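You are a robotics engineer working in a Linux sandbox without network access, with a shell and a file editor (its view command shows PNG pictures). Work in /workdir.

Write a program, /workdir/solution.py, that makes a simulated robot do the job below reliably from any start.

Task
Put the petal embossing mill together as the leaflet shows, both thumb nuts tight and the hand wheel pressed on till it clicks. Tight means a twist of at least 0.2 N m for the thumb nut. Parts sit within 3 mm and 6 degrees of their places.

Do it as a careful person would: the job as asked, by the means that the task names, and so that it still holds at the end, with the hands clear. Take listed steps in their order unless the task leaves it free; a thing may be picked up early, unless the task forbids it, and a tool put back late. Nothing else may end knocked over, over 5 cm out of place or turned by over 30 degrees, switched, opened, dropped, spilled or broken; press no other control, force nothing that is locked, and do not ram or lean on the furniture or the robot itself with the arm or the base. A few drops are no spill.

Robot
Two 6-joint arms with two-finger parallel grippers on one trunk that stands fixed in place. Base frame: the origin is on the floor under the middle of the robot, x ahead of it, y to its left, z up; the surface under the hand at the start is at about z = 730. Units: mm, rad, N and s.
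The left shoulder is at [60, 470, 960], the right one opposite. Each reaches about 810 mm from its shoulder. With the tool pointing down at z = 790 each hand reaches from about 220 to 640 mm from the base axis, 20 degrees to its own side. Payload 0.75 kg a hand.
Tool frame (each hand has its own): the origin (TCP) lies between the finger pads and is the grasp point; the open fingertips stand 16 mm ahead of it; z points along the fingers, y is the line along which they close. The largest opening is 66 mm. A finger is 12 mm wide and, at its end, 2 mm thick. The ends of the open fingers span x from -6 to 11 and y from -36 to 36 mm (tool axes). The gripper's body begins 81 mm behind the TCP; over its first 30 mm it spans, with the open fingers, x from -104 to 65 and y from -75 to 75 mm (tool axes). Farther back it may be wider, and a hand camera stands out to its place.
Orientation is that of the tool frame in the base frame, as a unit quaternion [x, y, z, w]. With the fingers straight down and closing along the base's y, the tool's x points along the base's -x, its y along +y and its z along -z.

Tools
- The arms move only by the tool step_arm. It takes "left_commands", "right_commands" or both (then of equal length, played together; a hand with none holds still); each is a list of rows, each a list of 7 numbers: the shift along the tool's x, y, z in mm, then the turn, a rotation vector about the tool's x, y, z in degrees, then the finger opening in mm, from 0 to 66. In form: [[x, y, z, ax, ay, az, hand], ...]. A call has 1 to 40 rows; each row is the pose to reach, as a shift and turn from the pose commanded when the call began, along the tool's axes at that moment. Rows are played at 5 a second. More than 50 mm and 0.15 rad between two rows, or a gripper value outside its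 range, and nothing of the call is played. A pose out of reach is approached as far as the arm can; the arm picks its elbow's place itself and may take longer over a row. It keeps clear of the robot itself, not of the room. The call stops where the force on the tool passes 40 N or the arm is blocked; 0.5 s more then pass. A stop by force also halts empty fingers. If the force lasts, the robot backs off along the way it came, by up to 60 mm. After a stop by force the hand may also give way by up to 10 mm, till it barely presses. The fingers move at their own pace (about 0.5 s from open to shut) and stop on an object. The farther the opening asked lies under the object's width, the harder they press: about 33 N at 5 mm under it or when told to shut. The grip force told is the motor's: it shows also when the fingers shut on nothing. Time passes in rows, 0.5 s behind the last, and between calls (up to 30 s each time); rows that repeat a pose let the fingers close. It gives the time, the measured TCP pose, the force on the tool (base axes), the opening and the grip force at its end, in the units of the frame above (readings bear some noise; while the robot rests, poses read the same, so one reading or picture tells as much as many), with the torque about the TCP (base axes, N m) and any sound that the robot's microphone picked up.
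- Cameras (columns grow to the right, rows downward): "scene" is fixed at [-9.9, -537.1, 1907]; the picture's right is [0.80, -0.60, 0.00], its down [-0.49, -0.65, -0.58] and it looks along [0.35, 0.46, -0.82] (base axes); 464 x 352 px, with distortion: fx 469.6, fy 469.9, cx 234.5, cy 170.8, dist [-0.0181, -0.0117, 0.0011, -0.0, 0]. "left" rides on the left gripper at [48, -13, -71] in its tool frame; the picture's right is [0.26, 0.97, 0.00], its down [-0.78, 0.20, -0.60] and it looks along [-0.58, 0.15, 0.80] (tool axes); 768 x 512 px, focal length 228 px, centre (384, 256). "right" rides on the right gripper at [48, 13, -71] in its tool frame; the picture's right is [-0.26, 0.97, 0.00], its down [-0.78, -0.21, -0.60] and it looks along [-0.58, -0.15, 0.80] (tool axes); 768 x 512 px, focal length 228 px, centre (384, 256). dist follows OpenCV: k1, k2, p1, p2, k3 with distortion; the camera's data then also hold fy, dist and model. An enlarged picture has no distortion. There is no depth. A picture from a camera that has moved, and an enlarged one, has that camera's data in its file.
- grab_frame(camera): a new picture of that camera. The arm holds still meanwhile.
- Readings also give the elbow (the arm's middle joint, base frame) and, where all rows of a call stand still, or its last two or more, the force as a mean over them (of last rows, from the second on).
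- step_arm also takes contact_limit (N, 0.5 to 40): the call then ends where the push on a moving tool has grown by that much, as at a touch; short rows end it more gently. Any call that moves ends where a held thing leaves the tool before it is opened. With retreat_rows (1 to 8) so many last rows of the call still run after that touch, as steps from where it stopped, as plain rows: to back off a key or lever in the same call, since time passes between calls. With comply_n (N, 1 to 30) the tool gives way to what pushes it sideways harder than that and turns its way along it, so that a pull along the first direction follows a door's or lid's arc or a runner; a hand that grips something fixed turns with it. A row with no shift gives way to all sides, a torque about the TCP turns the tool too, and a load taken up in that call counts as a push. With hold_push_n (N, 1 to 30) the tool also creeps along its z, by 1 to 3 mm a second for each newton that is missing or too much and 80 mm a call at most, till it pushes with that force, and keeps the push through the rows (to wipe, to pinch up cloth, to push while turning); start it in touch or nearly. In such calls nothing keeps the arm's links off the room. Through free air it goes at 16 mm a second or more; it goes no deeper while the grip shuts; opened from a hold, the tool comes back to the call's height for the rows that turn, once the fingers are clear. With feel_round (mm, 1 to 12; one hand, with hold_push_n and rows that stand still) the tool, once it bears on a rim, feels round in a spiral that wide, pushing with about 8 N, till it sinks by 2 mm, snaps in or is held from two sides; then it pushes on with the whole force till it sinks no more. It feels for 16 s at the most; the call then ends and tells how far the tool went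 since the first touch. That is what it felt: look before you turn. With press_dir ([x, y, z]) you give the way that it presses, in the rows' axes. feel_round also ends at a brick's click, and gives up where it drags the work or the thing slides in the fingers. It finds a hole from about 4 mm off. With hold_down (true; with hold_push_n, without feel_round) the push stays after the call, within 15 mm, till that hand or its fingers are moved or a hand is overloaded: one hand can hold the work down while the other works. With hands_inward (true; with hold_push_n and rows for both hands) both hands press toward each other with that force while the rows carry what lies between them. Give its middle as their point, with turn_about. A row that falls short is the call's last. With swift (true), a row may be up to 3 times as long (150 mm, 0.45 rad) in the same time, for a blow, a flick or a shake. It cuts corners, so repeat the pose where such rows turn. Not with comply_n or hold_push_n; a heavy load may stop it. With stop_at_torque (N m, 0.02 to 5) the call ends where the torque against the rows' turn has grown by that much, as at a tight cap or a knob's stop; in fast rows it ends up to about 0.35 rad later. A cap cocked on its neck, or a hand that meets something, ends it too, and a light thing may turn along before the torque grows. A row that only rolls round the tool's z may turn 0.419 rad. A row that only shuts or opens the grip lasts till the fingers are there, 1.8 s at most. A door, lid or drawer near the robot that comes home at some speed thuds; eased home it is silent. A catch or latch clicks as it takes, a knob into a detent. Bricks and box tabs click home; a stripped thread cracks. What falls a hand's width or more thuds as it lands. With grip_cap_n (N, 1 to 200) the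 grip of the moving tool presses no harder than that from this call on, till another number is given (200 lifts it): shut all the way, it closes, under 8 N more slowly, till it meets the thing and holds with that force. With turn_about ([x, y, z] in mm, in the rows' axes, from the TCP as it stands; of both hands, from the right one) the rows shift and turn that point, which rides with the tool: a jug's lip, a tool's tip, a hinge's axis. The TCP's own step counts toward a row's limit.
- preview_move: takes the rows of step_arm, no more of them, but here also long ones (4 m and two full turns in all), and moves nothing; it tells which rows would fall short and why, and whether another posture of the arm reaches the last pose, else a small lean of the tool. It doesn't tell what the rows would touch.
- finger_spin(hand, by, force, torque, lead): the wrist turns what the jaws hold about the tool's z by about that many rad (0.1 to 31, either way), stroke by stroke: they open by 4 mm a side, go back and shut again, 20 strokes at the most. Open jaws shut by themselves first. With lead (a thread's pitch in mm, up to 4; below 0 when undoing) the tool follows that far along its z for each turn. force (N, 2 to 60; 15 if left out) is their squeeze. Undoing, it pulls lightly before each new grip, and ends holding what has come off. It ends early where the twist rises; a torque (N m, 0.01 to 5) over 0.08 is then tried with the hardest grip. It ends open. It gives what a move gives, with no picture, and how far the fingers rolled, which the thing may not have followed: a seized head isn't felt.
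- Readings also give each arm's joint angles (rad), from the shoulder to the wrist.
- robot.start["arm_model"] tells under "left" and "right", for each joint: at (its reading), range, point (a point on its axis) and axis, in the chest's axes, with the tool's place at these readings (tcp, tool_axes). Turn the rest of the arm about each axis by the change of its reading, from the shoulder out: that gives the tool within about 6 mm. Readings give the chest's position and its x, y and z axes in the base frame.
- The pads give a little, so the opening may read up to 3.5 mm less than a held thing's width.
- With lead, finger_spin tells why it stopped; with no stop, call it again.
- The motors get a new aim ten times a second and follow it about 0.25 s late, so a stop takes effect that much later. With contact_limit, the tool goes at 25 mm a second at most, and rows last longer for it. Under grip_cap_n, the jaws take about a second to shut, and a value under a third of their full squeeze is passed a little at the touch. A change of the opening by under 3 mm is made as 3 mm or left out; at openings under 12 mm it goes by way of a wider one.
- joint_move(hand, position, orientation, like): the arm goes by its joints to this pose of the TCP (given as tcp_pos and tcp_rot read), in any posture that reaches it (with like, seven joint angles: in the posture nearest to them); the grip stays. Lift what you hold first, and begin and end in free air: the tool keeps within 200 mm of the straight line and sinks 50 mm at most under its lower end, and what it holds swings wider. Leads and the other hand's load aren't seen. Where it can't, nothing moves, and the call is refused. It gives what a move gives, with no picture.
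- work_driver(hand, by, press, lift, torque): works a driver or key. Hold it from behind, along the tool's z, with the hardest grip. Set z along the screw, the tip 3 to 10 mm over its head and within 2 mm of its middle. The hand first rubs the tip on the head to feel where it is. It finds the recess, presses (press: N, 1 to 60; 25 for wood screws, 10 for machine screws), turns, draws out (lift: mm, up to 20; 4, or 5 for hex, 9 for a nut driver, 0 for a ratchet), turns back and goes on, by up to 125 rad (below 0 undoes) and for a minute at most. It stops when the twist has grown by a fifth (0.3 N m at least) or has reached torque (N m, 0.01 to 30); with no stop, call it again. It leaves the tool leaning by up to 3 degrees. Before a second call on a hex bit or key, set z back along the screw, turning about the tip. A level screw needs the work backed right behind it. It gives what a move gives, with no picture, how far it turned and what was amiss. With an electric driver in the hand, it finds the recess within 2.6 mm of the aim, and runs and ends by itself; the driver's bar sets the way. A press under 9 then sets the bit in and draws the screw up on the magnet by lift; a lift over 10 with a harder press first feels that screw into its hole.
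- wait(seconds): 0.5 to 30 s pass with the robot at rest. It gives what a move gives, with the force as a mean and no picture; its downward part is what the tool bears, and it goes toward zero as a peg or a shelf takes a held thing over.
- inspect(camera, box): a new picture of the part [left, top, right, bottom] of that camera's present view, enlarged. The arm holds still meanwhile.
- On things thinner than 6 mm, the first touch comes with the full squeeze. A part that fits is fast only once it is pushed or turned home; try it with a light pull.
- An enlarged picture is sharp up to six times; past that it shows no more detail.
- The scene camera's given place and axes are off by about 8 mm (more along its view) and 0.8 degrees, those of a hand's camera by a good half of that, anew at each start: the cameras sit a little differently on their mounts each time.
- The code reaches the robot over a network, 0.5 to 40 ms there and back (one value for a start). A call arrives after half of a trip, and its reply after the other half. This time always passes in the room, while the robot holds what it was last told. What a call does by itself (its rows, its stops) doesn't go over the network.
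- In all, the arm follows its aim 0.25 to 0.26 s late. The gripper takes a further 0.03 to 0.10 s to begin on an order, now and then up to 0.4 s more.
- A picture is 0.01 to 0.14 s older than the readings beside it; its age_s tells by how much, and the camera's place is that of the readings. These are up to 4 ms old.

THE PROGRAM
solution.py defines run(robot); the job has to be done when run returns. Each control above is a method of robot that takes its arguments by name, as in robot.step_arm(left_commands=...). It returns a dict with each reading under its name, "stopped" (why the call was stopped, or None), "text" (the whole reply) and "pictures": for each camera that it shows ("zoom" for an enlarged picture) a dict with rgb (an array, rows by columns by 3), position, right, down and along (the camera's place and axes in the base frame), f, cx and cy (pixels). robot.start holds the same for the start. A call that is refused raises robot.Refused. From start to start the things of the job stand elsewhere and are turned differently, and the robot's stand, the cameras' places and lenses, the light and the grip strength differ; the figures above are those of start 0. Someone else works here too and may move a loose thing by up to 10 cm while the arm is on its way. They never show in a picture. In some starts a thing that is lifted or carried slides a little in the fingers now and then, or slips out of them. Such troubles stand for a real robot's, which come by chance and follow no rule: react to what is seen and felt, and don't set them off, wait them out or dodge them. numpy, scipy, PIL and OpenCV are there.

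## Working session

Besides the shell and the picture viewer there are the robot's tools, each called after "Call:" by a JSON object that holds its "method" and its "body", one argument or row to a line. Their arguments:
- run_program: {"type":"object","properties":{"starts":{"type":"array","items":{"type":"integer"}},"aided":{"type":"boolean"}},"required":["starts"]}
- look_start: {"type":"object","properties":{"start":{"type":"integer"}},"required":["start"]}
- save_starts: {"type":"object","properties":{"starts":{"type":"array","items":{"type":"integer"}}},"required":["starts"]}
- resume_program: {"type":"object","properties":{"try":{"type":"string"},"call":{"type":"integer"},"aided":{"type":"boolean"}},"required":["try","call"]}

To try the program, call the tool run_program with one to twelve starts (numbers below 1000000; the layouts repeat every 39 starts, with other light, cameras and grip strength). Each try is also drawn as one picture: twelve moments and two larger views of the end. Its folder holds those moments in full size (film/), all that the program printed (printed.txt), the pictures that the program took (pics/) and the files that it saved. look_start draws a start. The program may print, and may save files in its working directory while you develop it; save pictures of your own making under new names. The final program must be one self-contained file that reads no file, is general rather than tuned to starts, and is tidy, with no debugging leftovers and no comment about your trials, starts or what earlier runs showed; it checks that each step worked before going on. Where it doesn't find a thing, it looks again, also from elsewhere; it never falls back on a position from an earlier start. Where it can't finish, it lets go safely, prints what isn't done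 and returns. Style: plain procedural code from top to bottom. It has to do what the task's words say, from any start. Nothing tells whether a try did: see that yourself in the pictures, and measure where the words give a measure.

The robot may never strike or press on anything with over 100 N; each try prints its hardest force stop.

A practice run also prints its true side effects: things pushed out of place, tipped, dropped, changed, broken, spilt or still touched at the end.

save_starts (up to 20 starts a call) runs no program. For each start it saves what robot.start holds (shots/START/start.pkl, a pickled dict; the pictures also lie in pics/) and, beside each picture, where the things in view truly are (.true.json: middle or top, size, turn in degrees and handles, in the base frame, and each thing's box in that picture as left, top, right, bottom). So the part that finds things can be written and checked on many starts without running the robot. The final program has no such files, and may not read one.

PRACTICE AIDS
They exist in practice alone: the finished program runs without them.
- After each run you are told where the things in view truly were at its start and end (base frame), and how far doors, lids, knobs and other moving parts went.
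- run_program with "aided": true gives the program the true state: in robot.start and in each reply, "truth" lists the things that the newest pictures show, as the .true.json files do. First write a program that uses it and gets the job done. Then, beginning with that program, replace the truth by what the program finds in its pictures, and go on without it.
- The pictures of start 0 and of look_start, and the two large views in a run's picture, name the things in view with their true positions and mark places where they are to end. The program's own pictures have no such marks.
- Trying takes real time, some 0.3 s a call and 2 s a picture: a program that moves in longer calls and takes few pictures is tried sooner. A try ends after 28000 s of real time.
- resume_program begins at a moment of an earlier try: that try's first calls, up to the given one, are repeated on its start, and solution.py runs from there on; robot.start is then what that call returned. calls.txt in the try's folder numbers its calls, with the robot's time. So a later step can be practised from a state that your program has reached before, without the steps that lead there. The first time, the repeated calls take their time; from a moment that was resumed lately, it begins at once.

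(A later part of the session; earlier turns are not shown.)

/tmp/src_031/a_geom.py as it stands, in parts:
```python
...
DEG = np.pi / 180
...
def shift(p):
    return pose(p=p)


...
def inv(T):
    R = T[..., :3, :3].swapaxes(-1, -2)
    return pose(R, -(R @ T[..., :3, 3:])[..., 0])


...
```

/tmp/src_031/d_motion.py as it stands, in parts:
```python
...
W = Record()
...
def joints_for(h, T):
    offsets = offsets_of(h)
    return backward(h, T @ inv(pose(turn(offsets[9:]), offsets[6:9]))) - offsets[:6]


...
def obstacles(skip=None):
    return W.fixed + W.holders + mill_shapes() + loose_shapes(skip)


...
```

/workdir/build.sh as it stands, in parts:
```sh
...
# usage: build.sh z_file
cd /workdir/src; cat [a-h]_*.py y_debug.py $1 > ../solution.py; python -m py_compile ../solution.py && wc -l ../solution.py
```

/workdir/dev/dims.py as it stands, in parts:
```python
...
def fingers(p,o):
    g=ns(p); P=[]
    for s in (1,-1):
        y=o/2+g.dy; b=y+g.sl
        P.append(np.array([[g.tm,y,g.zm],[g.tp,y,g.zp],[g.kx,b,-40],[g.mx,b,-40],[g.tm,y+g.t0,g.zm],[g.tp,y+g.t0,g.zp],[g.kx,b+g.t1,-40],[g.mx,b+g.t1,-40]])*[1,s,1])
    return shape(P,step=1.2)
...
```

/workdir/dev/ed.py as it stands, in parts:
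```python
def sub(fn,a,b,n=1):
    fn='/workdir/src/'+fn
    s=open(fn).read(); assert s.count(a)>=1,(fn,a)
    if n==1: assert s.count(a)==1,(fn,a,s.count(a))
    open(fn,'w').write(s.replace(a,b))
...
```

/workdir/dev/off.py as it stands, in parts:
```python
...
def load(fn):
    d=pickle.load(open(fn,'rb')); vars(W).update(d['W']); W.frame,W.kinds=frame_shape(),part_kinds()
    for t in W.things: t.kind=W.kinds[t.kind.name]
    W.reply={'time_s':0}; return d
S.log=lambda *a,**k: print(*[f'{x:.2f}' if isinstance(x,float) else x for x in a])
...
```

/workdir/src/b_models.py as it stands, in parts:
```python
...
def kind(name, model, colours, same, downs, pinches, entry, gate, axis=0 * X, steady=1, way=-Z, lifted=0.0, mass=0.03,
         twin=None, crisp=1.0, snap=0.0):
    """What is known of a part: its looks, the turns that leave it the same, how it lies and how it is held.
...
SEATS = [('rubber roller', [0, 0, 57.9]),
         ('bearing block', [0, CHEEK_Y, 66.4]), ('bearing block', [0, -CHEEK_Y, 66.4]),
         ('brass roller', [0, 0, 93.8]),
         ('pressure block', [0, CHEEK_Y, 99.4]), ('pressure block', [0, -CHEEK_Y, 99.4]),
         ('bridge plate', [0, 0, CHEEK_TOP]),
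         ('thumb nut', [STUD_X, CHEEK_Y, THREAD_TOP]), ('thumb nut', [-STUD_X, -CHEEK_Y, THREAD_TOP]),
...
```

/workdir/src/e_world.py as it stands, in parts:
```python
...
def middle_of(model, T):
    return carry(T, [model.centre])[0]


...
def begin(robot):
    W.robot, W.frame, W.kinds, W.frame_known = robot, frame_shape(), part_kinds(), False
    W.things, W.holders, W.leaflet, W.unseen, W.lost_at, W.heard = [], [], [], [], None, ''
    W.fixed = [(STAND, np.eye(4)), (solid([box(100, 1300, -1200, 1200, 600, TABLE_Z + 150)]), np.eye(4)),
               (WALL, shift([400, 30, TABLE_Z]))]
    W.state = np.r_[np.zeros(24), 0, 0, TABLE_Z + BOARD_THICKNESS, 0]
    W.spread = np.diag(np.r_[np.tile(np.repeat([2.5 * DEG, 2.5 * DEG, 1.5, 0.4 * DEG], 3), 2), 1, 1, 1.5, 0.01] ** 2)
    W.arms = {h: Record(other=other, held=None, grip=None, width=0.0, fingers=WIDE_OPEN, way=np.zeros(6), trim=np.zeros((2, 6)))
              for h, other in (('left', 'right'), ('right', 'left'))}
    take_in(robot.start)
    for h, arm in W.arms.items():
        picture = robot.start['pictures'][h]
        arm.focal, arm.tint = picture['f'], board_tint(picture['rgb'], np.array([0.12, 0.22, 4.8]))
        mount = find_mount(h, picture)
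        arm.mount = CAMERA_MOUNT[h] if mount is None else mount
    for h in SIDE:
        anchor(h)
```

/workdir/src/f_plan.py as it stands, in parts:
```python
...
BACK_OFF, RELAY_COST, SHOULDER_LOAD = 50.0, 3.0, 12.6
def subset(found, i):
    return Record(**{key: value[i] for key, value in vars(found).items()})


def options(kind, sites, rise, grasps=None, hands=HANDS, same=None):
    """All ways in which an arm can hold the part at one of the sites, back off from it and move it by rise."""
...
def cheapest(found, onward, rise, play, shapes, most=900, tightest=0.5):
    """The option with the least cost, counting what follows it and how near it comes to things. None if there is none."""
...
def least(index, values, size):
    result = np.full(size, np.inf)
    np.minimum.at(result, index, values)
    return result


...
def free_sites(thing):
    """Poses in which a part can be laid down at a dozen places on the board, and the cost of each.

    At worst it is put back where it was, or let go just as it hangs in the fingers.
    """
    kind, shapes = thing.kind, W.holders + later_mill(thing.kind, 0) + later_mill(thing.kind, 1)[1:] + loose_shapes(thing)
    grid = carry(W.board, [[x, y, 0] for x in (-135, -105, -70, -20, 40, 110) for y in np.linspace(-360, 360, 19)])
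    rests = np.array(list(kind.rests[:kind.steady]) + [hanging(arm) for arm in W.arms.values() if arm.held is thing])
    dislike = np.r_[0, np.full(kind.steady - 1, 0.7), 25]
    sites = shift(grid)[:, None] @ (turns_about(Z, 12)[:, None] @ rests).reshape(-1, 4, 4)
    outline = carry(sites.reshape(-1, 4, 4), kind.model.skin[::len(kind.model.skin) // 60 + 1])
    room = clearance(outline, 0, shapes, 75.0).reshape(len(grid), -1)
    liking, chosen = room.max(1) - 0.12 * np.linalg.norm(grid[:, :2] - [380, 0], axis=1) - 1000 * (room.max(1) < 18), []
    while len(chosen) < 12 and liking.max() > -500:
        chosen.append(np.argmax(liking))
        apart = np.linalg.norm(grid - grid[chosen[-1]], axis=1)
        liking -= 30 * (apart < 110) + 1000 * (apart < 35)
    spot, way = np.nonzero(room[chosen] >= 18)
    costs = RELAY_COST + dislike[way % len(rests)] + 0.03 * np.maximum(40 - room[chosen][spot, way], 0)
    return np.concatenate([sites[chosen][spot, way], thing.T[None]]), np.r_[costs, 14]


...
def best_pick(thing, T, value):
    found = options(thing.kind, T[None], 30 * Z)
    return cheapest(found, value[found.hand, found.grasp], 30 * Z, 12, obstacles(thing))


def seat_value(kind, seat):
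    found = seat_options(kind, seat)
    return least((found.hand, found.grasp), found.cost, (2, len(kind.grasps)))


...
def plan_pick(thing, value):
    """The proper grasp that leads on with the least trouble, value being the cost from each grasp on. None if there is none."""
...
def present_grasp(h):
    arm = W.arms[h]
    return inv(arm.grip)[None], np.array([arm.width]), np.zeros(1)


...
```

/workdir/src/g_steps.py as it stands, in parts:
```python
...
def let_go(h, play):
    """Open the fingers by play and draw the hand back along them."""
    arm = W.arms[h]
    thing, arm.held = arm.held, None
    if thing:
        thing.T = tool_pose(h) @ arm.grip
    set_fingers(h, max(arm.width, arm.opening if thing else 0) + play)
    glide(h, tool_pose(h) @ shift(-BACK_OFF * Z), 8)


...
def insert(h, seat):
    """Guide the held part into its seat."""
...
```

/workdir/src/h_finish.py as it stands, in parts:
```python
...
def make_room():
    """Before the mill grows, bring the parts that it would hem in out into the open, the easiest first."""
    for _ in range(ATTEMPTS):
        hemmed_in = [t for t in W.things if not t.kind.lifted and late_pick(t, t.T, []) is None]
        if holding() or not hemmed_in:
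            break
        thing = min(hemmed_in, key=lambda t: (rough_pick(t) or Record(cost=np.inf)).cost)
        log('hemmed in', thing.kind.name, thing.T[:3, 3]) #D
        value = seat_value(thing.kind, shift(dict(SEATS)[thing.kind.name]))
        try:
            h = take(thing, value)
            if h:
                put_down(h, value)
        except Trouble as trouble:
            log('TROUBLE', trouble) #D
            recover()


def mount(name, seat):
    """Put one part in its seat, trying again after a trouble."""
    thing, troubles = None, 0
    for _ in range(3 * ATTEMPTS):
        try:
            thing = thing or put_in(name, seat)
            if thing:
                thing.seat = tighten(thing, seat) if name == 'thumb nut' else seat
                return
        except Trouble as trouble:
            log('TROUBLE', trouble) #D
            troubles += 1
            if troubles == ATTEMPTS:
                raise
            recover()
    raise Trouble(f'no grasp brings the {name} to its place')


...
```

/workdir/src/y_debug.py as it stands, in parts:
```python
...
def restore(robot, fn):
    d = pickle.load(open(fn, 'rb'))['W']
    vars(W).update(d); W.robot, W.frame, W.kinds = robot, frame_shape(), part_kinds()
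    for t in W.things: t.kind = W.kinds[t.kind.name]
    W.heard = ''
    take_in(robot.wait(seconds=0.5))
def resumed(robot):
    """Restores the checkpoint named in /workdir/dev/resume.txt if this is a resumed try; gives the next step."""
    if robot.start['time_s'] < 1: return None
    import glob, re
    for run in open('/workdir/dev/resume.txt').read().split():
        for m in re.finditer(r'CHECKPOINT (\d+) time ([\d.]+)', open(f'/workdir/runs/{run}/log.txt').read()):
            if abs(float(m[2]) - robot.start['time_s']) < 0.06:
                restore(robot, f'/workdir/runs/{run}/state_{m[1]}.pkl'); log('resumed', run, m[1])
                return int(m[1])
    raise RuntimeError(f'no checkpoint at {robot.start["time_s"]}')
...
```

Call:
{"method": "run_program", "body": {
  "starts": [35,36,37,127,103,110,117,118,119,120,121,122]
}}

```text
start 35: the program ran to its end; ended at 1246 s after 822 calls; force stops 0; side effects: none; picture: runs/035_start35/film.png
truly, at the start (base frame, mm): rubber roller middle [290.0, 360.0, 763.0], turned 137.0 degrees; brass vein roller middle [290.0, -210.0, 763.0], turned -177.0 degrees; bearing block middle [547.0, 138.0, 755.0], turned 82.0 degrees; bearing block middle [545.0, -211.0, 755.0], turned -29.0 degrees; pressure block middle [236.0, 117.0, 747.0], turned 164.0 degrees; bridge plate middle [470.0, 350.0, 753.0], turned -90.0 degrees; feed table middle [449.0, -46.0, 761.0], turned -179.0 degrees; thumb nut middle [454.0, 242.0, 746.0], turned -174.0 degrees; thumb nut middle [297.0, 208.0, 746.0], turned 40.0 degrees; hand wheel middle [450.0, -256.0, 773.0], turned 90.0 degrees; mill frame middle [396.0, 80.0, 806.0], turned -90.0 degrees; purple craft board middle [380.0, 80.0, 751.0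], turned -90.0 degrees; embossing mill leaflet middle [712.0, 136.0, 863.0], turned -86.0 degrees
truly, at the end (base frame, mm): rubber roller middle [410.0, 72.0, 797.0], turned 1.0 degrees; brass vein roller middle [410.0, 81.0, 833.0], turned 1.0 degrees; bearing block middle [409.0, 143.0, 822.0], turned 91.0 degrees; bearing block middle [412.0, 20.0, 822.0], turned -89.0 degrees; bridge plate middle [410.0, 81.0, 859.0], turned -89.0 degrees; feed table middle [354.0, 80.0, 801.0], turned 90.0 degrees; thumb nut middle [428.0, 144.0, 870.0], turned 122.0 degrees; thumb nut middle [392.0, 19.0, 870.0], turned -124.0 degrees; hand wheel middle [411.0, -10.0, 797.0], turned 1.0 degrees; teal painting shirt middle [472.0, -679.0, 762.0], its own corners (two of the hem, then the upper outer ends) [[551.0, -675.0, 731.0], [479.0, -683.0, 731.0], [423.0, -581.0, 731.0], [527.0, -756.0, 731.0]], the middle of its top edge [388.0, -657.0, 735.0], 20% lying open; mill frame middle [396.0, 81.0, 806.0], turned -89.0 degrees
DONE

start 36: the program ran to its end; ended at 1242 s after 846 calls; force stops 4, the hardest at 40 N; side effects: none; picture: runs/035_start36/film.png
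truly, at the start (base frame, mm): rubber roller middle [340.0, 411.0, 763.0], turned 121.0 degrees; brass vein roller middle [340.0, -160.0, 763.0], turned 173.0 degrees; bearing block middle [302.0, 249.0, 755.0], turned -171.0 degrees; pressure block middle [536.0, 81.0, 747.0], turned 89.0 degrees; bearing block middle [566.0, -254.0, 755.0], turned 179.0 degrees; pressure block middle [497.0, -100.0, 747.0], turned -70.0 degrees; bridge plate middle [520.0, 400.0, 753.0], turned -90.0 degrees; feed table middle [293.0, 112.0, 761.0], turned -46.0 degrees; thumb nut middle [539.0, 219.0, 746.0], turned 2.0 degrees; thumb nut middle [379.0, -264.0, 746.0], turned -2.0 degrees; hand wheel middle [500.0, -206.0, 773.0], turned 90.0 degrees; mill frame middle [446.0, 130.0, 806.0], turned -90.0 degrees; purple craft board middle [430.0, 130.0, 751.0], turned -90.0 degrees
truly, at the end (base frame, mm): rubber roller middle [459.0, 120.0, 797.0], turned -1.0 degrees; brass vein roller middle [460.0, 128.0, 833.0], turned -1.0 degrees; bearing block middle [460.0, 191.0, 822.0], turned -91.0 degrees; pressure block middle [460.0, 190.0, 846.0], turned 89.0 degrees; bearing block middle [459.0, 67.0, 822.0], turned 89.0 degrees; pressure block middle [458.0, 66.0, 846.0], turned 89.0 degrees; bridge plate middle [460.0, 128.0, 859.0], turned -91.0 degrees; feed table middle [403.0, 129.0, 801.0], turned -91.0 degrees; thumb nut middle [479.0, 190.0, 870.0], turned 131.0 degrees; thumb nut middle [439.0, 67.0, 870.0], turned 156.0 degrees; hand wheel middle [458.0, 37.0, 797.0], turned -1.0 degrees; teal painting shirt middle [522.0, -629.0, 762.0], its own corners (two of the hem, then the upper outer ends) [[601.0, -624.0, 731.0], [529.0, -633.0, 731.0], [473.0, -531.0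, 731.0], [577.0, -706.0, 731.0]], the middle of its top edge [438.0, -607.0, 735.0], 20% lying open; mill frame middle [445.0, 129.0, 806.0], turned -91.0 degrees; purple craft board middle [430.0, 130.0, 751.0], turned -90.0 degrees
DONE

start 37: the program ran to its end; ended at 1472 s after 1005 calls; force stops 0; side effects: none; picture: runs/035_start37/film.png
truly, at the start (base frame, mm): rubber roller middle [440.0, 411.0, 763.0], turned 113.0 degrees; brass vein roller middle [440.0, -160.0, 763.0], turned 168.0 degrees; bearing block middle [648.0, 255.0, 755.0], turned -75.0 degrees; pressure block middle [343.0, 394.0, 739.0], turned 158.0 degrees; bearing block middle [365.0, -221.0, 755.0], turned -62.0 degrees; pressure block middle [370.0, -119.0, 747.0], turned 135.0 degrees; bridge plate middle [620.0, 400.0, 753.0], turned -90.0 degrees; feed table middle [546.0, -120.0, 761.0], turned -180.0 degrees; thumb nut middle [351.0, 324.0, 741.0], turned 73.0 degrees; thumb nut middle [373.0, -48.0, 746.0], turned -51.0 degrees; hand wheel middle [600.0, -206.0, 773.0], turned 90.0 degrees; mill frame middle [546.0, 130.0, 806.0], turned -90.0 degrees; purple craft board middle [530.0, 130.0, 751.0], turned -90.0 degrees
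truly, at the end (base frame, mm): rubber roller middle [561.0, 120.0, 797.0], turned -1.0 degrees; brass vein roller middle [561.0, 129.0, 833.0], turned 0.0 degrees; bearing block middle [562.0, 191.0, 822.0], turned -90.0 degrees; pressure block middle [562.0, 191.0, 846.0], turned -90.0 degrees; bearing block middle [561.0, 67.0, 822.0], turned 90.0 degrees; pressure block middle [561.0, 67.0, 846.0], turned -90.0 degrees; bridge plate middle [562.0, 129.0, 859.0], turned -90.0 degrees; feed table middle [506.0, 129.0, 801.0], turned -91.0 degrees; thumb nut middle [581.0, 191.0, 870.0], turned 127.0 degrees; thumb nut middle [542.0, 67.0, 870.0], turned -76.0 degrees; hand wheel middle [560.0, 38.0, 797.0], turned 0.0 degrees; teal painting shirt middle [622.0, -629.0, 762.0], its own corners (two of the hem, then the upper outer ends) [[701.0, -624.0, 731.0], [629.0, -633.0, 731.0], [573.0, -531.0, 731.0], [677.0, -706.0, 731.0]], the middle of its top edge [538.0, -607.0, 735.0], 20% lying open
DONE

start 127: the program ran to its end; ended at 1159 s after 789 calls; force stops 0; side effects: none; picture: runs/035_start127/film.png
truly, at the start (base frame, mm): rubber roller middle [290.0, 310.0, 763.0], turned 127.0 degrees; brass vein roller middle [290.0, -260.0, 763.0], turned -176.0 degrees; bearing block middle [295.0, 84.0, 755.0], turned -170.0 degrees; pressure block middle [344.0, 328.0, 747.0], turned 4.0 degrees; bearing block middle [571.0, -291.0, 739.0], turned 138.0 degrees; pressure block middle [516.0, -42.0, 747.0], turned 94.0 degrees; bridge plate middle [470.0, 300.0, 753.0], turned -90.0 degrees; feed table middle [441.0, -95.0, 761.0], turned -23.0 degrees; thumb nut middle [252.0, 9.0, 746.0], turned -39.0 degrees; thumb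 nut middle [408.0, 191.0, 746.0], turned 59.0 degrees; hand wheel middle [450.0, -306.0, 773.0], turned 90.0 degrees; mill frame middle [396.0, 30.0, 806.0], turned -90.0 degrees; purple craft board middle [380.0, 30.0, 751.0], turned -90.0 degrees
truly, at the end (base frame, mm): rubber roller middle [408.0, 24.0, 797.0], turned 2.0 degrees; brass vein roller middle [409.0, 33.0, 833.0], turned -176.0 degrees; bearing block middle [407.0, 95.0, 822.0], turned -88.0 degrees; bearing block middle [410.0, -30.0, 822.0], turned -89.0 degrees; pressure block middle [410.0, -29.0, 846.0], turned -88.0 degrees; bridge plate middle [408.0, 32.0, 859.0], turned -88.0 degrees; feed table middle [353.0, 31.0, 801.0], turned -88.0 degrees; thumb nut middle [391.0, -30.0, 870.0], turned 174.0 degrees; thumb nut middle [426.0, 95.0, 870.0], turned 18.0 degrees; hand wheel middle [411.0, -59.0, 797.0], turned 2.0 degrees; teal painting shirt middle [472.0, -729.0, 762.0], its own corners (two of the hem, then the upper outer ends) [[551.0, -725.0, 731.0], [479.0, -733.0, 731.0], [423.0, -631.0, 731.0], [527.0, -806.0, 731.0]], the middle of its top edge [388.0, -707.0, 735.0], 20% lying open
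DONE

start 103: the program ran to its end; ended at 1219 s after 793 calls; force stops 0; side effects: none; picture: runs/035_start103/film.png
truly, at the start (base frame, mm): rubber roller middle [340.0, 310.0, 763.0], turned 122.0 degrees; brass vein roller middle [340.0, -260.0, 763.0], turned -178.0 degrees; bearing block middle [294.0, 373.0, 755.0], turned -156.0 degrees; pressure block middle [267.0, 328.0, 747.0], turned 8.0 degrees; bearing block middle [567.0, -266.0, 755.0], turned -44.0 degrees; pressure block middle [270.0, -114.0, 747.0], turned -38.0 degrees; bridge plate middle [520.0, 300.0, 753.0], turned -90.0 degrees; feed table middle [515.0, -128.0, 761.0], turned 41.0 degrees; thumb nut middle [402.0, 381.0, 746.0], turned 95.0 degrees; thumb nut middle [296.0, -229.0, 746.0], turned 1.0 degrees; hand wheel middle [500.0, -306.0, 773.0], turned 90.0 degrees; mill frame middle [446.0, 30.0, 806.0], turned -90.0 degrees; purple craft board middle [430.0, 30.0, 751.0], turned -90.0 degrees
truly, at the end (base frame, mm): rubber roller middle [462.0, 21.0, 797.0], turned 0.0 degrees; brass vein roller middle [464.0, 30.0, 833.0], turned 0.0 degrees; bearing block middle [463.0, 92.0, 822.0], turned -90.0 degrees; pressure block middle [463.0, 92.0, 846.0], turned -90.0 degrees; bearing block middle [462.0, -32.0, 822.0], turned -90.0 degrees; bridge plate middle [463.0, 29.0, 859.0], turned 89.0 degrees; feed table middle [407.0, 30.0, 801.0], turned 89.0 degrees; thumb nut middle [482.0, 92.0, 870.0], turned -127.0 degrees; thumb nut middle [443.0, -32.0, 870.0], turned -155.0 degrees; hand wheel middle [461.0, -61.0, 797.0], turned 0.0 degrees; teal painting shirt middle [522.0, -729.0, 762.0], its own corners (two of the hem, then the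 upper outer ends) [[601.0, -725.0, 731.0], [529.0, -733.0, 731.0], [473.0, -631.0, 731.0], [577.0, -806.0, 731.0]], the middle of its top edge [438.0, -707.0, 735.0], 20% lying open
DONE

start 110: the program ran to its end; ended at 938 s after 759 calls; force stops 0; side effects: none; picture: runs/035_start110/film.png
truly, at the start (base frame, mm): rubber roller middle [390.0, 360.0, 763.0], turned 111.0 degrees; brass vein roller middle [390.0, -210.0, 763.0], turned 172.0 degrees; bearing block middle [355.0, 161.0, 755.0], turned -30.0 degrees; pressure block middle [631.0, 372.0, 747.0], turned 114.0 degrees; bearing block middle [413.0, 222.0, 755.0], turned -143.0 degrees; pressure block middle [316.0, -241.0, 747.0], turned 152.0 degrees; bridge plate middle [570.0, 350.0, 753.0], turned -90.0 degrees; feed table middle [539.0, -89.0, 761.0], turned 0.0 degrees; thumb nut middle [360.0, 80.0, 746.0], turned 109.0 degrees; thumb nut middle [338.0, -114.0, 746.0], turned 90.0 degrees; hand wheel middle [550.0, -256.0, 773.0], turned 90.0 degrees; mill frame middle [496.0, 80.0, 806.0], turned -90.0 degrees; purple craft board middle [480.0, 80.0, 751.0], turned -90.0 degrees
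truly, at the end (base frame, mm): rubber roller middle [510.0, 71.0, 797.0], turned 0.0 degrees; brass vein roller middle [459.0, -200.0, 756.0], turned 167.0 degrees; bearing block middle [511.0, 18.0, 822.0], turned 90.0 degrees; pressure block middle [631.0, 372.0, 747.0], turned 114.0 degrees; bearing block middle [510.0, 142.0, 822.0], turned -90.0 degrees; pressure block middle [316.0, -241.0, 747.0], turned 152.0 degrees; bridge plate middle [570.0, 350.0, 753.0], turned -90.0 degrees; feed table middle [345.0, 0.0, 761.0], turned 0.0 degrees; thumb nut middle [360.0, 80.0, 746.0], turned 110.0 degrees; thumb nut middle [338.0, -114.0, 746.0], turned 90.0 degrees; hand wheel middle [550.0, -256.0, 773.0], turned 90.0 degrees; teal painting shirt middle [572.0, -679.0, 762.0], its own corners (two of the hem, then the upper outer ends) [[651.0, -675.0, 731.0], [579.0, -683.0, 731.0], [523.0, -581.0, 731.0], [627.0, -756.0, 731.0]], the middle of its top edge [488.0, -657.0, 735.0], 20% lying open
GAVE UP no grasp brings the brass roller to its place

start 117: the program ran to its end; ended at 1341 s after 919 calls; force stops 0; side effects: none; picture: runs/035_start117/film.png
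truly, at the start (base frame, mm): rubber roller middle [440.0, 310.0, 763.0], turned 104.0 degrees; brass vein roller middle [440.0, -260.0, 763.0], turned -170.0 degrees; bearing block middle [331.0, 202.0, 739.0], turned -74.0 degrees; pressure block middle [541.0, 391.0, 747.0], turned -86.0 degrees; bearing block middle [381.0, -34.0, 755.0], turned 42.0 degrees; pressure block middle [642.0, -72.0, 747.0], turned 106.0 degrees; bridge plate middle [620.0, 300.0, 753.0], turned -90.0 degrees; feed table middle [394.0, 43.0, 761.0], turned -158.0 degrees; thumb nut middle [521.0, 307.0, 746.0], turned 137.0 degrees; thumb nut middle [371.0, -276.0, 746.0], turned -31.0 degrees; hand wheel middle [600.0, -306.0, 773.0], turned 90.0 degrees; mill frame middle [546.0, 30.0, 806.0], turned -90.0 degrees; purple craft board middle [530.0, 30.0, 751.0], turned -90.0 degrees
truly, at the end (base frame, mm): rubber roller middle [559.0, 19.0, 797.0], turned -1.0 degrees; brass vein roller middle [560.0, 28.0, 833.0], turned -1.0 degrees; bearing block middle [561.0, 90.0, 822.0], turned 89.0 degrees; pressure block middle [561.0, 90.0, 846.0], turned -91.0 degrees; bearing block middle [558.0, -34.0, 822.0], turned -91.0 degrees; pressure block middle [558.0, -34.0, 846.0], turned 89.0 degrees; bridge plate middle [559.0, 27.0, 859.0], turned -91.0 degrees; feed table middle [503.0, 29.0, 801.0], turned -91.0 degrees; thumb nut middle [580.0, 90.0, 870.0], turned -11.0 degrees; thumb nut middle [539.0, -34.0, 870.0], turned 109.0 degrees; hand wheel middle [557.0, -63.0, 797.0], turned -1.0 degrees
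DONE

start 118: the program ran to its end; ended at 1260 s after 848 calls; force stops 0; side effects: none; picture: runs/035_start118/film.png
truly, at the start (base frame, mm): rubber roller middle [390.0, 361.0, 763.0], turned 126.0 degrees; brass vein roller middle [390.0, -210.0, 763.0], turned 177.0 degrees; bearing block middle [289.0, 15.0, 739.0], turned 122.0 degrees; pressure block middle [328.0, 298.0, 747.0], turned 21.0 degrees; bearing block middle [349.0, 140.0, 755.0], turned -121.0 degrees; pressure block middle [586.0, -309.0, 747.0], turned 21.0 degrees; bridge plate middle [570.0, 350.0, 753.0], turned -90.0 degrees; feed table middle [599.0, -128.0, 761.0], turned 30.0 degrees; thumb nut middle [462.0, 203.0, 746.0], turned -171.0 degrees; thumb nut middle [392.0, -61.0, 746.0], turned 126.0 degrees; hand wheel middle [550.0, -256.0, 773.0], turned 90.0 degrees; mill frame middle [496.0, 80.0, 806.0], turned -90.0 degrees; purple craft board middle [480.0, 80.0, 751.0], turned -90.0 degrees
truly, at the end (base frame, mm): rubber roller middle [511.0, 70.0, 797.0], turned -1.0 degrees; brass vein roller middle [512.0, 78.0, 833.0], turned 175.0 degrees; bearing block middle [511.0, 17.0, 822.0], turned -91.0 degrees; pressure block middle [513.0, 141.0, 846.0], turned -91.0 degrees; bearing block middle [512.0, 141.0, 822.0], turned -91.0 degrees; bridge plate middle [512.0, 78.0, 859.0], turned 89.0 degrees; feed table middle [456.0, 79.0, 801.0], turned 89.0 degrees; thumb nut middle [531.0, 141.0, 870.0], turned 138.0 degrees; thumb nut middle [492.0, 17.0, 870.0], turned 102.0 degrees; hand wheel middle [510.0, -12.0, 797.0], turned -1.0 degrees; teal painting shirt middle [572.0, -679.0, 762.0], its own corners (two of the hem, then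 the upper outer ends) [[651.0, -674.0, 731.0], [579.0, -683.0, 731.0], [523.0, -581.0, 731.0], [627.0, -756.0, 731.0]], the middle of its top edge [488.0, -657.0, 735.0], 20% lying open
DONE

start 119: the program ran to its end; ended at 1263 s after 771 calls; force stops 0; side effects: none; picture: runs/035_start119/film.png
truly, at the start (base frame, mm): rubber roller middle [290.0, 310.0, 763.0], turned 138.0 degrees; brass vein roller middle [290.0, -260.0, 763.0], turned 178.0 degrees; bearing block middle [572.0, 13.0, 744.0], turned -97.0 degrees; pressure block middle [505.0, -7.0, 747.0], turned -61.0 degrees; bearing block middle [465.0, -366.0, 755.0], turned 74.0 degrees; pressure block middle [224.0, -100.0, 747.0], turned 74.0 degrees; bridge plate middle [470.0, 300.0, 753.0], turned -90.0 degrees; feed table middle [497.0, -200.0, 761.0], turned -56.0 degrees; thumb nut middle [356.0, 200.0, 746.0], turned 78.0 degrees; thumb nut middle [499.0, -53.0, 746.0], turned 109.0 degrees; hand wheel middle [450.0, -306.0, 773.0], turned 90.0 degrees; mill frame middle [396.0, 30.0, 806.0], turned -90.0 degrees; purple craft board middle [380.0, 30.0, 751.0], turned -90.0 degrees
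truly, at the end (base frame, mm): rubber roller middle [409.0, 22.0, 797.0], turned 1.0 degrees; brass vein roller middle [409.0, 31.0, 833.0], turned 0.0 degrees; bearing block middle [409.0, 93.0, 822.0], turned -90.0 degrees; pressure block middle [410.0, -31.0, 846.0], turned -89.0 degrees; bearing block middle [409.0, -31.0, 822.0], turned -90.0 degrees; bridge plate middle [410.0, 30.0, 859.0], turned -90.0 degrees; feed table middle [353.0, 31.0, 801.0], turned -90.0 degrees; thumb nut middle [428.0, 93.0, 870.0], turned 34.0 degrees; thumb nut middle [391.0, -31.0, 870.0], turned -40.0 degrees; hand wheel middle [410.0, -60.0, 797.0], turned 1.0 degrees; teal painting shirt middle [472.0, -729.0, 762.0], its own corners (two of the hem, then the upper outer ends) [[551.0, -725.0, 731.0], [479.0, -733.0, 731.0], [423.0, -631.0, 731.0], [527.0, -806.0, 731.0]], the middle of its top edge [388.0, -707.0, 735.0], 20% lying open
DONE

start 120: the program ran to its end; ended at 1304 s after 862 calls; force stops 0; side effects: none; picture: runs/035_start120/film.png
truly, at the start (base frame, mm): rubber roller middle [390.0, 310.0, 763.0], turned 125.0 degrees; brass vein roller middle [390.0, -260.0, 763.0], turned 173.0 degrees; bearing block middle [296.0, 37.0, 751.0], turned -57.0 degrees; pressure block middle [437.0, 404.0, 747.0], turned -14.0 degrees; bearing block middle [540.0, -368.0, 755.0], turned -18.0 degrees; pressure block middle [623.0, -80.0, 747.0], turned 99.0 degrees; bridge plate middle [570.0, 300.0, 753.0], turned -90.0 degrees; feed table middle [477.0, -255.0, 761.0], turned 9.0 degrees; thumb nut middle [485.0, -163.0, 746.0], turned 176.0 degrees; thumb nut middle [465.0, 144.0, 746.0], turned -178.0 degrees; hand wheel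 middle [550.0, -306.0, 773.0], turned 90.0 degrees; mill frame middle [496.0, 30.0, 806.0], turned -90.0 degrees; purple craft board middle [480.0, 30.0, 751.0], turned -90.0 degrees
truly, at the end (base frame, mm): rubber roller middle [504.0, 15.0, 797.0], turned -4.0 degrees; brass vein roller middle [504.0, 25.0, 833.0], turned -4.0 degrees; bearing block middle [509.0, 86.0, 822.0], turned 86.0 degrees; bearing block middle [500.0, -37.0, 822.0], turned -94.0 degrees; pressure block middle [500.0, -37.0, 846.0], turned 86.0 degrees; bridge plate middle [505.0, 24.0, 859.0], turned -94.0 degrees; feed table middle [449.0, 28.0, 801.0], turned -94.0 degrees; thumb nut middle [482.0, -36.0, 870.0], turned 149.0 degrees; thumb nut middle [528.0, 85.0, 870.0], turned 143.0 degrees; hand wheel middle [498.0, -67.0, 797.0], turned -4.0 degrees; teal painting shirt middle [572.0, -729.0, 762.0], its own corners (two of the hem, then the upper outer ends) [[651.0, -725.0, 731.0], [579.0, -733.0, 731.0], [523.0, -631.0, 731.0], [627.0, -806.0, 731.0]], the middle of its top edge [488.0, -707.0, 735.0], 20% lying open
DONE

start 121: the program ran to its end; ended at 1416 s after 866 calls; force stops 0; side effects: none; picture: runs/035_start121/film.png
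truly, at the start (base frame, mm): rubber roller middle [290.0, 460.0, 763.0], turned 140.0 degrees; brass vein roller middle [290.0, -110.0, 763.0], turned 179.0 degrees; bearing block middle [526.0, 237.0, 755.0], turned 0.0 degrees; pressure block middle [190.0, 175.0, 739.0], turned 139.0 degrees; bearing block middle [287.0, 191.0, 755.0], turned -123.0 degrees; pressure block middle [350.0, -114.0, 747.0], turned 93.0 degrees; bridge plate middle [470.0, 450.0, 753.0], turned -90.0 degrees; feed table middle [505.0, -59.0, 761.0], turned 178.0 degrees; thumb nut middle [366.0, 296.0, 746.0], turned -71.0 degrees; hand wheel middle [450.0, -156.0, 773.0], turned 90.0 degrees; mill frame middle [396.0, 180.0, 806.0], turned -90.0 degrees; purple craft board middle [380.0, 180.0, 751.0], turned -90.0 degrees; embossing mill leaflet middle [699.0, 97.0, 863.0], turned -97.0 degrees
truly, at the end (base frame, mm): rubber roller middle [413.0, 169.0, 797.0], turned -6.0 degrees; brass vein roller middle [414.0, 178.0, 833.0], turned -6.0 degrees; bearing block middle [422.0, 239.0, 822.0], turned 84.0 degrees; pressure block middle [422.0, 239.0, 846.0], turned -96.0 degrees; bearing block middle [408.0, 116.0, 822.0], turned -96.0 degrees; pressure block middle [408.0, 116.0, 846.0], turned 84.0 degrees; bridge plate middle [415.0, 177.0, 859.0], turned 84.0 degrees; feed table middle [359.0, 184.0, 801.0], turned -97.0 degrees; thumb nut middle [389.0, 118.0, 870.0], turned -106.0 degrees; thumb nut middle [440.0, 238.0, 870.0], turned 132.0 degrees; hand wheel middle [405.0, 87.0, 797.0], turned -6.0 degrees; teal painting shirt middle [472.0, -579.0, 762.0], its own corners (two of the hem, then the upper outer ends) [[551.0, -575.0, 731.0], [479.0, -583.0, 731.0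], [423.0, -481.0, 731.0], [527.0, -656.0, 731.0]], the middle of its top edge [388.0, -557.0, 735.0], 20% lying open; mill frame middle [401.0, 179.0, 806.0], turned -96.0 degrees; purple craft board middle [380.0, 180.0, 751.0], turned -90.0 degrees
DONE

start 122: the program ran to its end; ended at 1338 s after 847 calls; force stops 0; side effects: none; picture: runs/035_start122/film.png
truly, at the start (base frame, mm): rubber roller middle [340.0, 311.0, 763.0], turned 136.0 degrees; brass vein roller middle [340.0, -260.0, 763.0], turned 176.0 degrees; bearing block middle [481.0, 141.0, 755.0], turned 158.0 degrees; pressure block middle [382.0, 178.0, 747.0], turned -36.0 degrees; bearing block middle [469.0, -352.0, 755.0], turned -40.0 degrees; pressure block middle [554.0, 29.0, 747.0], turned 45.0 degrees; bridge plate middle [520.0, 300.0, 753.0], turned -90.0 degrees; feed table middle [530.0, -123.0, 761.0], turned -107.0 degrees; thumb nut middle [529.0, 192.0, 746.0], turned 54.0 degrees; thumb nut middle [401.0, -338.0, 746.0], turned -80.0 degrees; hand wheel middle [500.0, -306.0, 773.0], turned 90.0 degrees; mill frame middle [446.0, 30.0, 806.0], turned -90.0 degrees; purple craft board middle [430.0, 30.0, 751.0], turned -90.0 degrees
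truly, at the end (base frame, mm): rubber roller middle [461.0, 21.0, 797.0], turned 0.0 degrees; bearing block middle [461.0, -32.0, 822.0], turned -90.0 degrees; bridge plate middle [461.0, 29.0, 859.0], turned -91.0 degrees; feed table middle [405.0, 31.0, 801.0], turned -90.0 degrees; thumb nut middle [480.0, 92.0, 870.0], turned -11.0 degrees; thumb nut middle [442.0, -32.0, 870.0], turned 115.0 degrees; hand wheel middle [461.0, -61.0, 797.0], turned 0.0 degrees; teal painting shirt middle [522.0, -729.0, 762.0], its own corners (two of the hem, then the upper outer ends) [[601.0, -724.0, 731.0], [529.0, -733.0, 731.0], [473.0, -631.0, 731.0], [577.0, -806.0, 731.0]], the middle of its top edge [438.0, -707.0, 735.0], 20% lying open
DONE
```

```bash
cd /workdir; awk '/===== 3/,0' runs/035_start110/log.txt | grep -v "show\|arrive\|advance\|settle" | cut -c1-170 | head -60; for n in 35 36 37 127 103 117 118 119 120 121 122; do echo "== $n: $(grep 'TROUBLE\|back out' runs/035_start$n/log.txt | cut -c24-75 | tr '\n' ';')"; done
```

```text
[ 314.1   498] ===== 3 brass roller
[ 314.1   500] direct brass roller None seat [0.29  inf]
[ 314.1   500] pick plan right 5.56 rough False width 33.20 tool z [ 0.09  0.   -1.  ] x [-0. -1. -0.] q [ 0.69  0.52  1.86 -0.06  0.7  -0.83]
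[ 333.0   519]  seen again [-0.33 -1.91 -0.07] [ 0.1   0.   -0.02]
[ 334.6   523]  seen again [ 0.03  0.06 -0.15] [ 0.03  0.   -0.02]
[ 338.9   528]  gripped 33.10 of 33.20 31.00
[ 340.6   533]  grip 0.66 True [-0.76 -0.09  0.08] [ 0.    0.23 -0.24] opening 33.10
[ 340.6   533]   off pinch 0.33
[ 340.6   534] relay plan 8.17 [ 460.88 -201.83  755.51] up [-0.09  0.    1.  ]
[ 343.7   541]  grip 0.73 True [ 0.05 -0.   -0.21] [ 0.    0.08 -0.03] opening 33.10
[ 352.8   557] direct brass roller None seat [0.29  inf]
[ 352.8   558] pick plan right 5.08 rough False width 33.20 tool z [ 0.08  0.13 -0.99] x [ 0.01 -0.99 -0.13] q [ 0.56  0.65  1.65  0.12  0.71 -1.1 ]
[ 357.6   563]  seen again [ 1.   -1.13 -0.41] [ 0.24 -0.02 -0.07]
[ 359.3   566]  seen again [ 0.04 -0.01  0.17] [-0.17  0.   -0.08]
[ 363.5   571]  gripped 33.10 of 33.20 31.20
[ 365.2   575]  grip 0.70 True [-1.38 -0.07  0.1 ] [-0.04  0.31 -0.27] opening 33.10
[ 365.2   575]   off pinch 0.29
[ 365.2   578] relay plan 8.21 [ 460.88 -201.83  755.51] up [-0.09  0.    1.  ]
[ 368.6   584]  grip 0.69 True [-0.03  0.   -0.07] [ 0.   -0.07  0.01] opening 33.10
[ 377.2   599] direct brass roller None seat [0.29  inf]
[ 377.2   600] pick plan right 5.08 rough False width 33.20 tool z [ 0.09  0.14 -0.99] x [ 0.01 -0.99 -0.14] q [ 0.56  0.65  1.65  0.13  0.7  -1.11]
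[ 381.4   604]  seen again [ 1.49 -0.43 -0.3 ] [-0.27 -0.01 -0.23]
[ 383.0   607]  seen again [-0.08 -0.03  0.06] [-0.07  0.    0.  ]
[ 391.9   619]  gripped 33.10 of 33.20 31.20
[ 393.6   623]  grip 0.70 True [-1.26 -0.06 -0.05] [-0.04  0.34 -0.32] opening 33.10
[ 393.6   623]   off pinch 0.65
[ 393.6   624] relay plan 8.21 [ 460.88 -201.83  755.51] up [-0.09  0.    1.  ]
[ 396.9   630]  grip 0.70 True [-0.05 -0.   -0.02] [ 0.01 -0.08  0.04] opening 33.10
[ 405.9   646] direct brass roller None seat [0.29  inf]
[ 405.9   647] pick plan right 5.08 rough False width 33.20 tool z [ 0.08  0.13 -0.99] x [ 0.01 -0.99 -0.13] q [ 0.56  0.65  1.65  0.13  0.71 -1.1 ]
[ 410.2   652]  seen again [ 1.18 -0.75 -0.38] [ 0.04  0.   -0.19]
[ 411.9   655]  seen again [-0.03 -0.04  0.12] [-0.06  0.01 -0.06]
[ 416.1   660]  gripped 33.10 of 33.20 30.60
[ 417.9   664]  grip 0.72 True [-1.42 -0.05  0.02] [-0.03  0.34 -0.24] opening 33.10
[ 417.9   664]   off pinch 0.68
[ 417.9   666] relay plan 8.21 [ 460.88 -201.83  755.51] up [-0.09  0.    1.  ]
[ 421.3   674]  grip 0.69 True [-0.05 -0.01  0.03] [ 0.01 -0.07  0.04] opening 33.10
[ 429.9   691] direct brass roller None seat [0.29  inf]
[ 429.9   691] pick plan right 5.08 rough False width 33.20 tool z [ 0.08  0.13 -0.99] x [ 0.01 -0.99 -0.13] q [ 0.56  0.65  1.65  0.13  0.71 -1.11]
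[ 434.2   697]  seen again [ 1.   -0.49 -0.09] [-0.13  0.   -0.26]
[ 435.9   700]  seen again [0.16 0.01 0.28] [-0.19  0.01 -0.02]
[ 440.2   706]  gripped 33.10 of 33.20 30.80
[ 441.9   710]  grip 0.70 True [-1.35 -0.05  0.16] [-0.02  0.16 -0.14] opening 33.10
[ 441.9   710]   off pinch 0.67
[ 441.9   712] relay plan 8.21 [ 460.88 -201.83  755.51] up [-0.09  0.    1.  ]
[ 445.1   719]  grip 0.70 True [-0.05 -0.03 -0.01] [ 0.01 -0.01  0.05] opening 33.10
[ 453.5   735] direct brass roller None seat [0.29  inf]
[ 453.5   736] pick plan right 5.08 rough False width 33.20 tool z [ 0.09  0.13 -0.99] x [ 0.01 -0.99 -0.13] q [ 0.56  0.65  1.65  0.13  0.71 -1.1 ]
[ 458.0   741]  seen again [ 1.24 -0.26 -0.28] [ 0.03  0.   -0.11]
[ 459.7   744]  seen again [ 0.04 -0.05  0.04] [-0.    0.01 -0.01]
[ 464.0   750]  gripped 33.10 of 33.20 30.70
[ 465.7   754]  grip 0.70 True [-1.27 -0.05 -0.06] [-0.02  0.36 -0.16] opening 33.10
[ 465.7   754]   off pinch 0.49
[ 465.7   756] relay plan 8.21 [ 460.88 -201.83  755.51] up [-0.09  0.    1.  ]
[ 468.8   763]  grip 0.70 True [-0.05 -0.02  0.02] [ 0.   -0.03  0.03] opening 33.10
[ 477.4   781] direct brass roller None seat [0.29  inf]
[ 477.4   781] pick plan right 5.08 rough False width 33.20 tool z [ 0.08  0.13 -0.99] x [ 0.01 -0.99 -0.13] q [ 0.56  0.65  1.65  0.12  0.71 -1.1 ]
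[ 481.7   787]  seen again [ 0.7  -0.44 -0.31] [ 0.16 -0.   -0.17]
[ 483.4   789]  seen again [0.02 0.01 0.11] [-0.14  0.   -0.05]
[ 489.1   797]  gripped 33.10 of 33.20 30.70
== 35: 
== 36: the right arm was stopped: stopped in row 3 (right h; [ 0.  0. 30.] [145.62 501.39 285.54 229.71 286.2  3;the right arm was stopped: stopped in row 2 (right h;
== 37: 
== 127: 
== 103: 
== 117: 
== 118: the brass roller is not where it was;
== 119: the left arm was stopped: stopped in row 7 (left han;
== 120: 
== 121: the pressure block lies differently now;the fingers missed the pressure block;the pressure block is not where it was;the pressure block lies differently now;the pressure block is not where it was;the bridge plate lies differently now;the left arm was stopped: stopped in row 24 (left ha;
== 122: 
```

```bash
cd /workdir; cat > dev/t_110.py <<'EOF'
from off import *
d=load('/workdir/runs/035_start110/state_3.pkl')
for t in W.things: print(t.kind.name, middle_of(t.kind.model,t.T), t.seat is not None)
print([U[:3,3] for _,U in W.holders])
thing=[t for t in W.things if t.kind.name=='brass roller'][0]; kind=thing.kind
value=seat_value(kind,shift(SEATS[3][1]))
c=plan_pick(thing,value); h=c.h; arm=W.arms[h]; arm.held=thing; arm.grip=inv(c.T)@thing.T; arm.width=c.width; arm.q=joints_for(h,shift(30*Z)@c.T)
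sites,extra=free_sites(thing)
found=options(kind,sites,30*Z)
direct=extra+least(found.site,found.cost+value[found.hand,found.grasp],len(sites))
put=options(kind,shift(3*Z)@sites,30*Z,present_grasp(h),[h])
pc=least(put.site,put.cost,len(sites))
print(np.unique(sites[:,:2,3].round(-1),axis=0))
for i in np.argsort(direct+pc)[:14]:
    then=best_pick(thing,sites[i],value)
    ch=cheapest(subset(put,put.site==i),0,30*Z,9,obstacles(thing)) if np.isfinite(pc[i]) else None
    print(sites[i][:3,3],np.round(np.arctan2(sites[i][1,1],sites[i][0,1])/DEG),'direct %.1f put %.1f'%(direct[i],pc[i]),'then',then and round(then.cost,1),'put',ch and round(ch.cost,1))
EOF
cd dev; python3 t_110.py
```

```text
rubber roller [511.39  67.81 798.17] True
thumb nut [ 338.61 -115.68  747.38] False
bearing block [511.64 138.88 823.42] True
bearing block [512.4   15.03 822.85] True
brass roller [ 392.08 -210.42  765.18] False
thumb nut [362.12  79.95 747.81] False
bridge plate [570.76 348.35 755.88] False
pressure block [ 317.85 -243.93  747.  ] False
pressure block [632.12 369.88 747.41] False
hand wheel [ 552.48 -256.43  776.35] False
feed table [345.75  -1.18 761.03] False
[array([ 392.08, -210.42,  739.17]), array([ 571.98, -129.07,  739.17]), array([570.76, 348.35, 739.17]), array([ 552.48, -256.43,  739.17])]
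direct brass roller None seat [0.29  inf]
[[ 350.  160.]
 [ 350.  200.]
 [ 380.  320.]
 [ 380.  440.]
 [ 390. -210.]
 [ 410.  -40.]
 [ 460. -200.]
 [ 460.  -80.]
 [ 460.  240.]
 [ 460.  360.]
 [ 590. -200.]
 [ 590.  -40.]
 [ 590.  200.]]
[410.98 -41.8  755.51] 90.0 direct 4.9 put 0.2 then 5.0 put 1.6
[460.96 -81.83 755.51] 150.0 direct 7.8 put 0.2 then None put 0.2
[460.96 -81.83 755.51] 120.0 direct 8.3 put 0.2 then None put 0.2
[460.96 -81.83 755.51] -60.0 direct 9.0 put 0.2 then None put 0.3
[460.96 -81.83 755.51] -30.0 direct 9.1 put 0.2 then None put 0.3
[410.98 -41.8  755.57] 90.0 direct 29.7 put 0.2 then 4.5 put 1.1
[460.96 -81.83 755.57] -30.0 direct 34.0 put 0.2 then None put 0.2
[460.96 -81.83 755.57] 150.0 direct 34.0 put 0.2 then None put 0.2
[460.96 -81.83 755.57] -60.0 direct 34.3 put 0.2 then None put 0.2
[460.96 -81.83 755.57] 120.0 direct 34.4 put 0.2 then None put 0.2
[346.13 198.24 755.51] -150.0 direct 3.5 put inf then 0.5 put None
[346.13 198.24 755.57] -60.0 direct 28.4 put inf then 0.4 put None
[346.13 198.24 755.51] 150.0 direct 3.7 put inf then 0.4 put None
[346.13 198.24 755.57] -120.0 direct 28.5 put inf then 0.5 put None
```

```bash
cd /workdir; cat > /tmp/e7.py <<'EOF'
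import sys; sys.path.insert(0,'/workdir/dev')
from ed import *
sub('f_plan.py','''    At worst it is put back where it was, or let go just as it hangs in the fingers.
''','''    At worst it is put back where it was, or let go just as it hangs in the fingers. Each time that a part is laid down
    on its way to a seat makes the next time dearer, so that an awkward grasp is not put off for ever.
''')
sub('f_plan.py','while len(chosen) < 12 and','while len(chosen) < 12 + 10 * (W.relays > 2) and')
sub('f_plan.py','''    costs = RELAY_COST + dislike[way % len(rests)] + 0.03 * np.maximum(40 - room[chosen][spot, way], 0)
    return np.concatenate([sites[chosen][spot, way], thing.T[None]]), np.r_[costs, 14]
''','''    costs = dislike[way % len(rests)] + 0.03 * np.maximum(40 - room[chosen][spot, way], 0)
    return np.concatenate([sites[chosen][spot, way], thing.T[None]]), np.r_[costs, 11] + RELAY_COST * (1 + W.relays)
''')
sub('f_plan.py','at a dozen places on the board','at a dozen or two places on the board')
sub('g_steps.py','''    arm = W.arms[h]
    for _ in range(3):
        choice = plan_relay''','''    arm, W.relays = W.arms[h], W.relays + 1
    for _ in range(3):
        choice = plan_relay''')
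sub('h_finish.py','thing, troubles = None, 0','thing, troubles, W.relays = None, 0, 0')
sub('h_finish.py',"        value = seat_value(thing.kind, shift(dict(SEATS)[thing.kind.name]))\n","        value, W.relays = seat_value(thing.kind, shift(dict(SEATS)[thing.kind.name])), 0\n")
sub('e_world.py',"W.lost_at, W.heard = [], [], [], [], None, ''","W.lost_at, W.heard, W.relays = [], [], [], [], None, '', 0")
sub('y_debug.py',"    W.heard = ''\n","    W.heard, W.relays = '', 0\n")
EOF
python3 /tmp/e7.py; ./build.sh z_test2.py; sed -i "s/W.reply={'time_s':0}; return d/W.reply={'time_s':0}; W.relays=0; return d/" dev/off.py; grep -n "TROUBLE\|=====\|stopped\|back out" runs/035_start121/log.txt | cut -c1-150 | grep -v "torque grew"; grep -n "TROUBLE\|=====\|stopped\|back out" runs/035_start36/log.txt | cut -c1-150| grep -v "torque grew"
```

```text
2221 ../solution.py
64:[ 244.7   332] ===== 0 rubber roller
119:[ 287.7   403] ===== 1 bearing block
179:[ 321.5   464] ===== 2 bearing block
238:[ 353.0   521] ===== 3 brass roller
293:[ 398.0   598] ===== 4 pressure block
303:[ 416.4   632] TROUBLE the pressure block lies differently now
318:[ 441.4   677] TROUBLE the fingers missed the pressure block
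324:[ 456.0   709] TROUBLE the pressure block is not where it was
333:[ 466.4   724] TROUBLE the pressure block lies differently now
433:[ 570.2   894] ===== 5 pressure block
437:[ 578.2   907] TROUBLE the pressure block is not where it was
566:[ 687.8  1098] ===== 6 bridge plate
572:[ 695.2  1110] TROUBLE the bridge plate lies differently now
626:[ 736.9  1184] ===== 7 thumb nut
733:[1001.5  1793] stopped stopped in row 24 (left hand): the held thing left the tool; the commanded pose is now the measured one [-5.   3.8 -0.7] [-
734:[1006.3  1801] TROUBLE the left arm was stopped: stopped in row 24 (left hand): the held thing left the tool; the commanded pose is now the measur
742:[1023.1  1831]   stroke -43.71 miss [-2.12 -3.08 -0.08] [  -0.75   -0.22 -136.29] F [-3.5, 0.8, 0.6] M [0.0, -0.03, 0.03] twist 0.03 24.10 stopped
747:[1031.5  1855]   stroke -43.50 miss [-9.   -5.35 -0.14] [   0.37    0.2  -136.5 ] F [10.6, -6.0, 4.6] M [0.13, 0.29, -0.08] twist -0.08 24.10 stop
760:[1044.9  1876] ===== 8 thumb nut
873:[1303.3  2457]   stroke -28.37 miss [-5.82 -1.35 -1.24] [   0.03    0.29 -151.63] F [6.2, -5.6, 3.3] M [0.15, 0.32, -0.18] twist -0.18 24.10 stopp
878:[1310.8  2472]   stroke -32.95 miss [-7.47 -3.05 -0.97] [   0.52    0.15 -147.05] F [8.0, -6.6, 4.1] M [0.22, 0.33, -0.28] twist -0.28 24.10 stopp
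885:[1316.7  2482] ===== 9 hand wheel
965:[1372.8  2593] ===== 10 feed table
78:[ 159.4   254] ===== 0 rubber roller
131:[ 191.4   316] ===== 1 bearing block
192:[ 225.4   383] ===== 2 bearing block
257:[ 284.0   488] stopped stopped (right hand): the force on the tool passed its limit at 40 N (the readings are from after the stop); the commanded 
258:[ 285.7   492] stopped stopped in row 3 (right hand): the force on the tool passed its limit at 40 N (the readings are from after the stop); the c
259:[ 286.4   494] TROUBLE the right arm was stopped: stopped in row 3 (right hand): the force on the tool passed its limit at 40 N (the readings are 
260:[ 287.4   496] back out [ 0.  0. 30.] [145.62 501.39 285.54 229.71 286.2  357.06 156.91 397.69 306.91 224.18 274.42 589.36 123.15 346.97 180.5  31
261:[ 288.6   498] stopped stopped in row 3 (right hand): the force on the tool passed its limit at 40 N (the readings are from after the stop); the c
271:[ 293.2   512] stopped stopped in row 2 (right hand): the force on the tool passed its limit at 40 N (the readings are from after the stop); the c
272:[ 295.6   517] TROUBLE the right arm was stopped: stopped in row 2 (right hand): the force on the tool passed its limit at 40 N (the readings are 
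350:[ 347.4   635] ===== 3 brass roller
428:[ 438.4   788] ===== 4 pressure block
482:[ 471.4   850] ===== 5 pressure block
561:[ 542.1   970] ===== 6 bridge plate
628:[ 584.5  1052] ===== 7 thumb nut
750:[ 856.3  1633]   stroke -42.78 miss [-5.74 -4.01 -1.39] [   0.03   -0.52 -137.22] F [8.5, -5.1, 3.7] M [0.29, 0.26, -0.11] twist -0.11 24.30 stopp
755:[ 864.6  1650]   stroke -48.43 miss [-9.96 -4.74 -0.43] [   0.54   -0.05 -131.57] F [-1.5, 2.9, 0.3] M [-0.01, 0.03, 0.03] twist 0.03 24.60 stoppe
762:[ 870.0  1658] ===== 8 thumb nut
881:[1145.0  2224]   stroke -122.93 miss [-3.06 -1.3  -1.  ] [ -0.06  -0.24 -27.07] F [-2.9, 3.4, -0.6] M [-0.23, -0.22, 0.01] twist -0.02 24.30 stopp
886:[1155.5  2244]   stroke -32.98 miss [-5.27 -1.56 -1.47] [   0.37   -0.34 -117.02] F [-4.8, 5.5, -3.4] M [-0.33, -0.04, -0.09] twist -0.05 24.30 st
893:[1161.0  2253] ===== 9 hand wheel
958:[1204.3  2339] ===== 10 feed table
```

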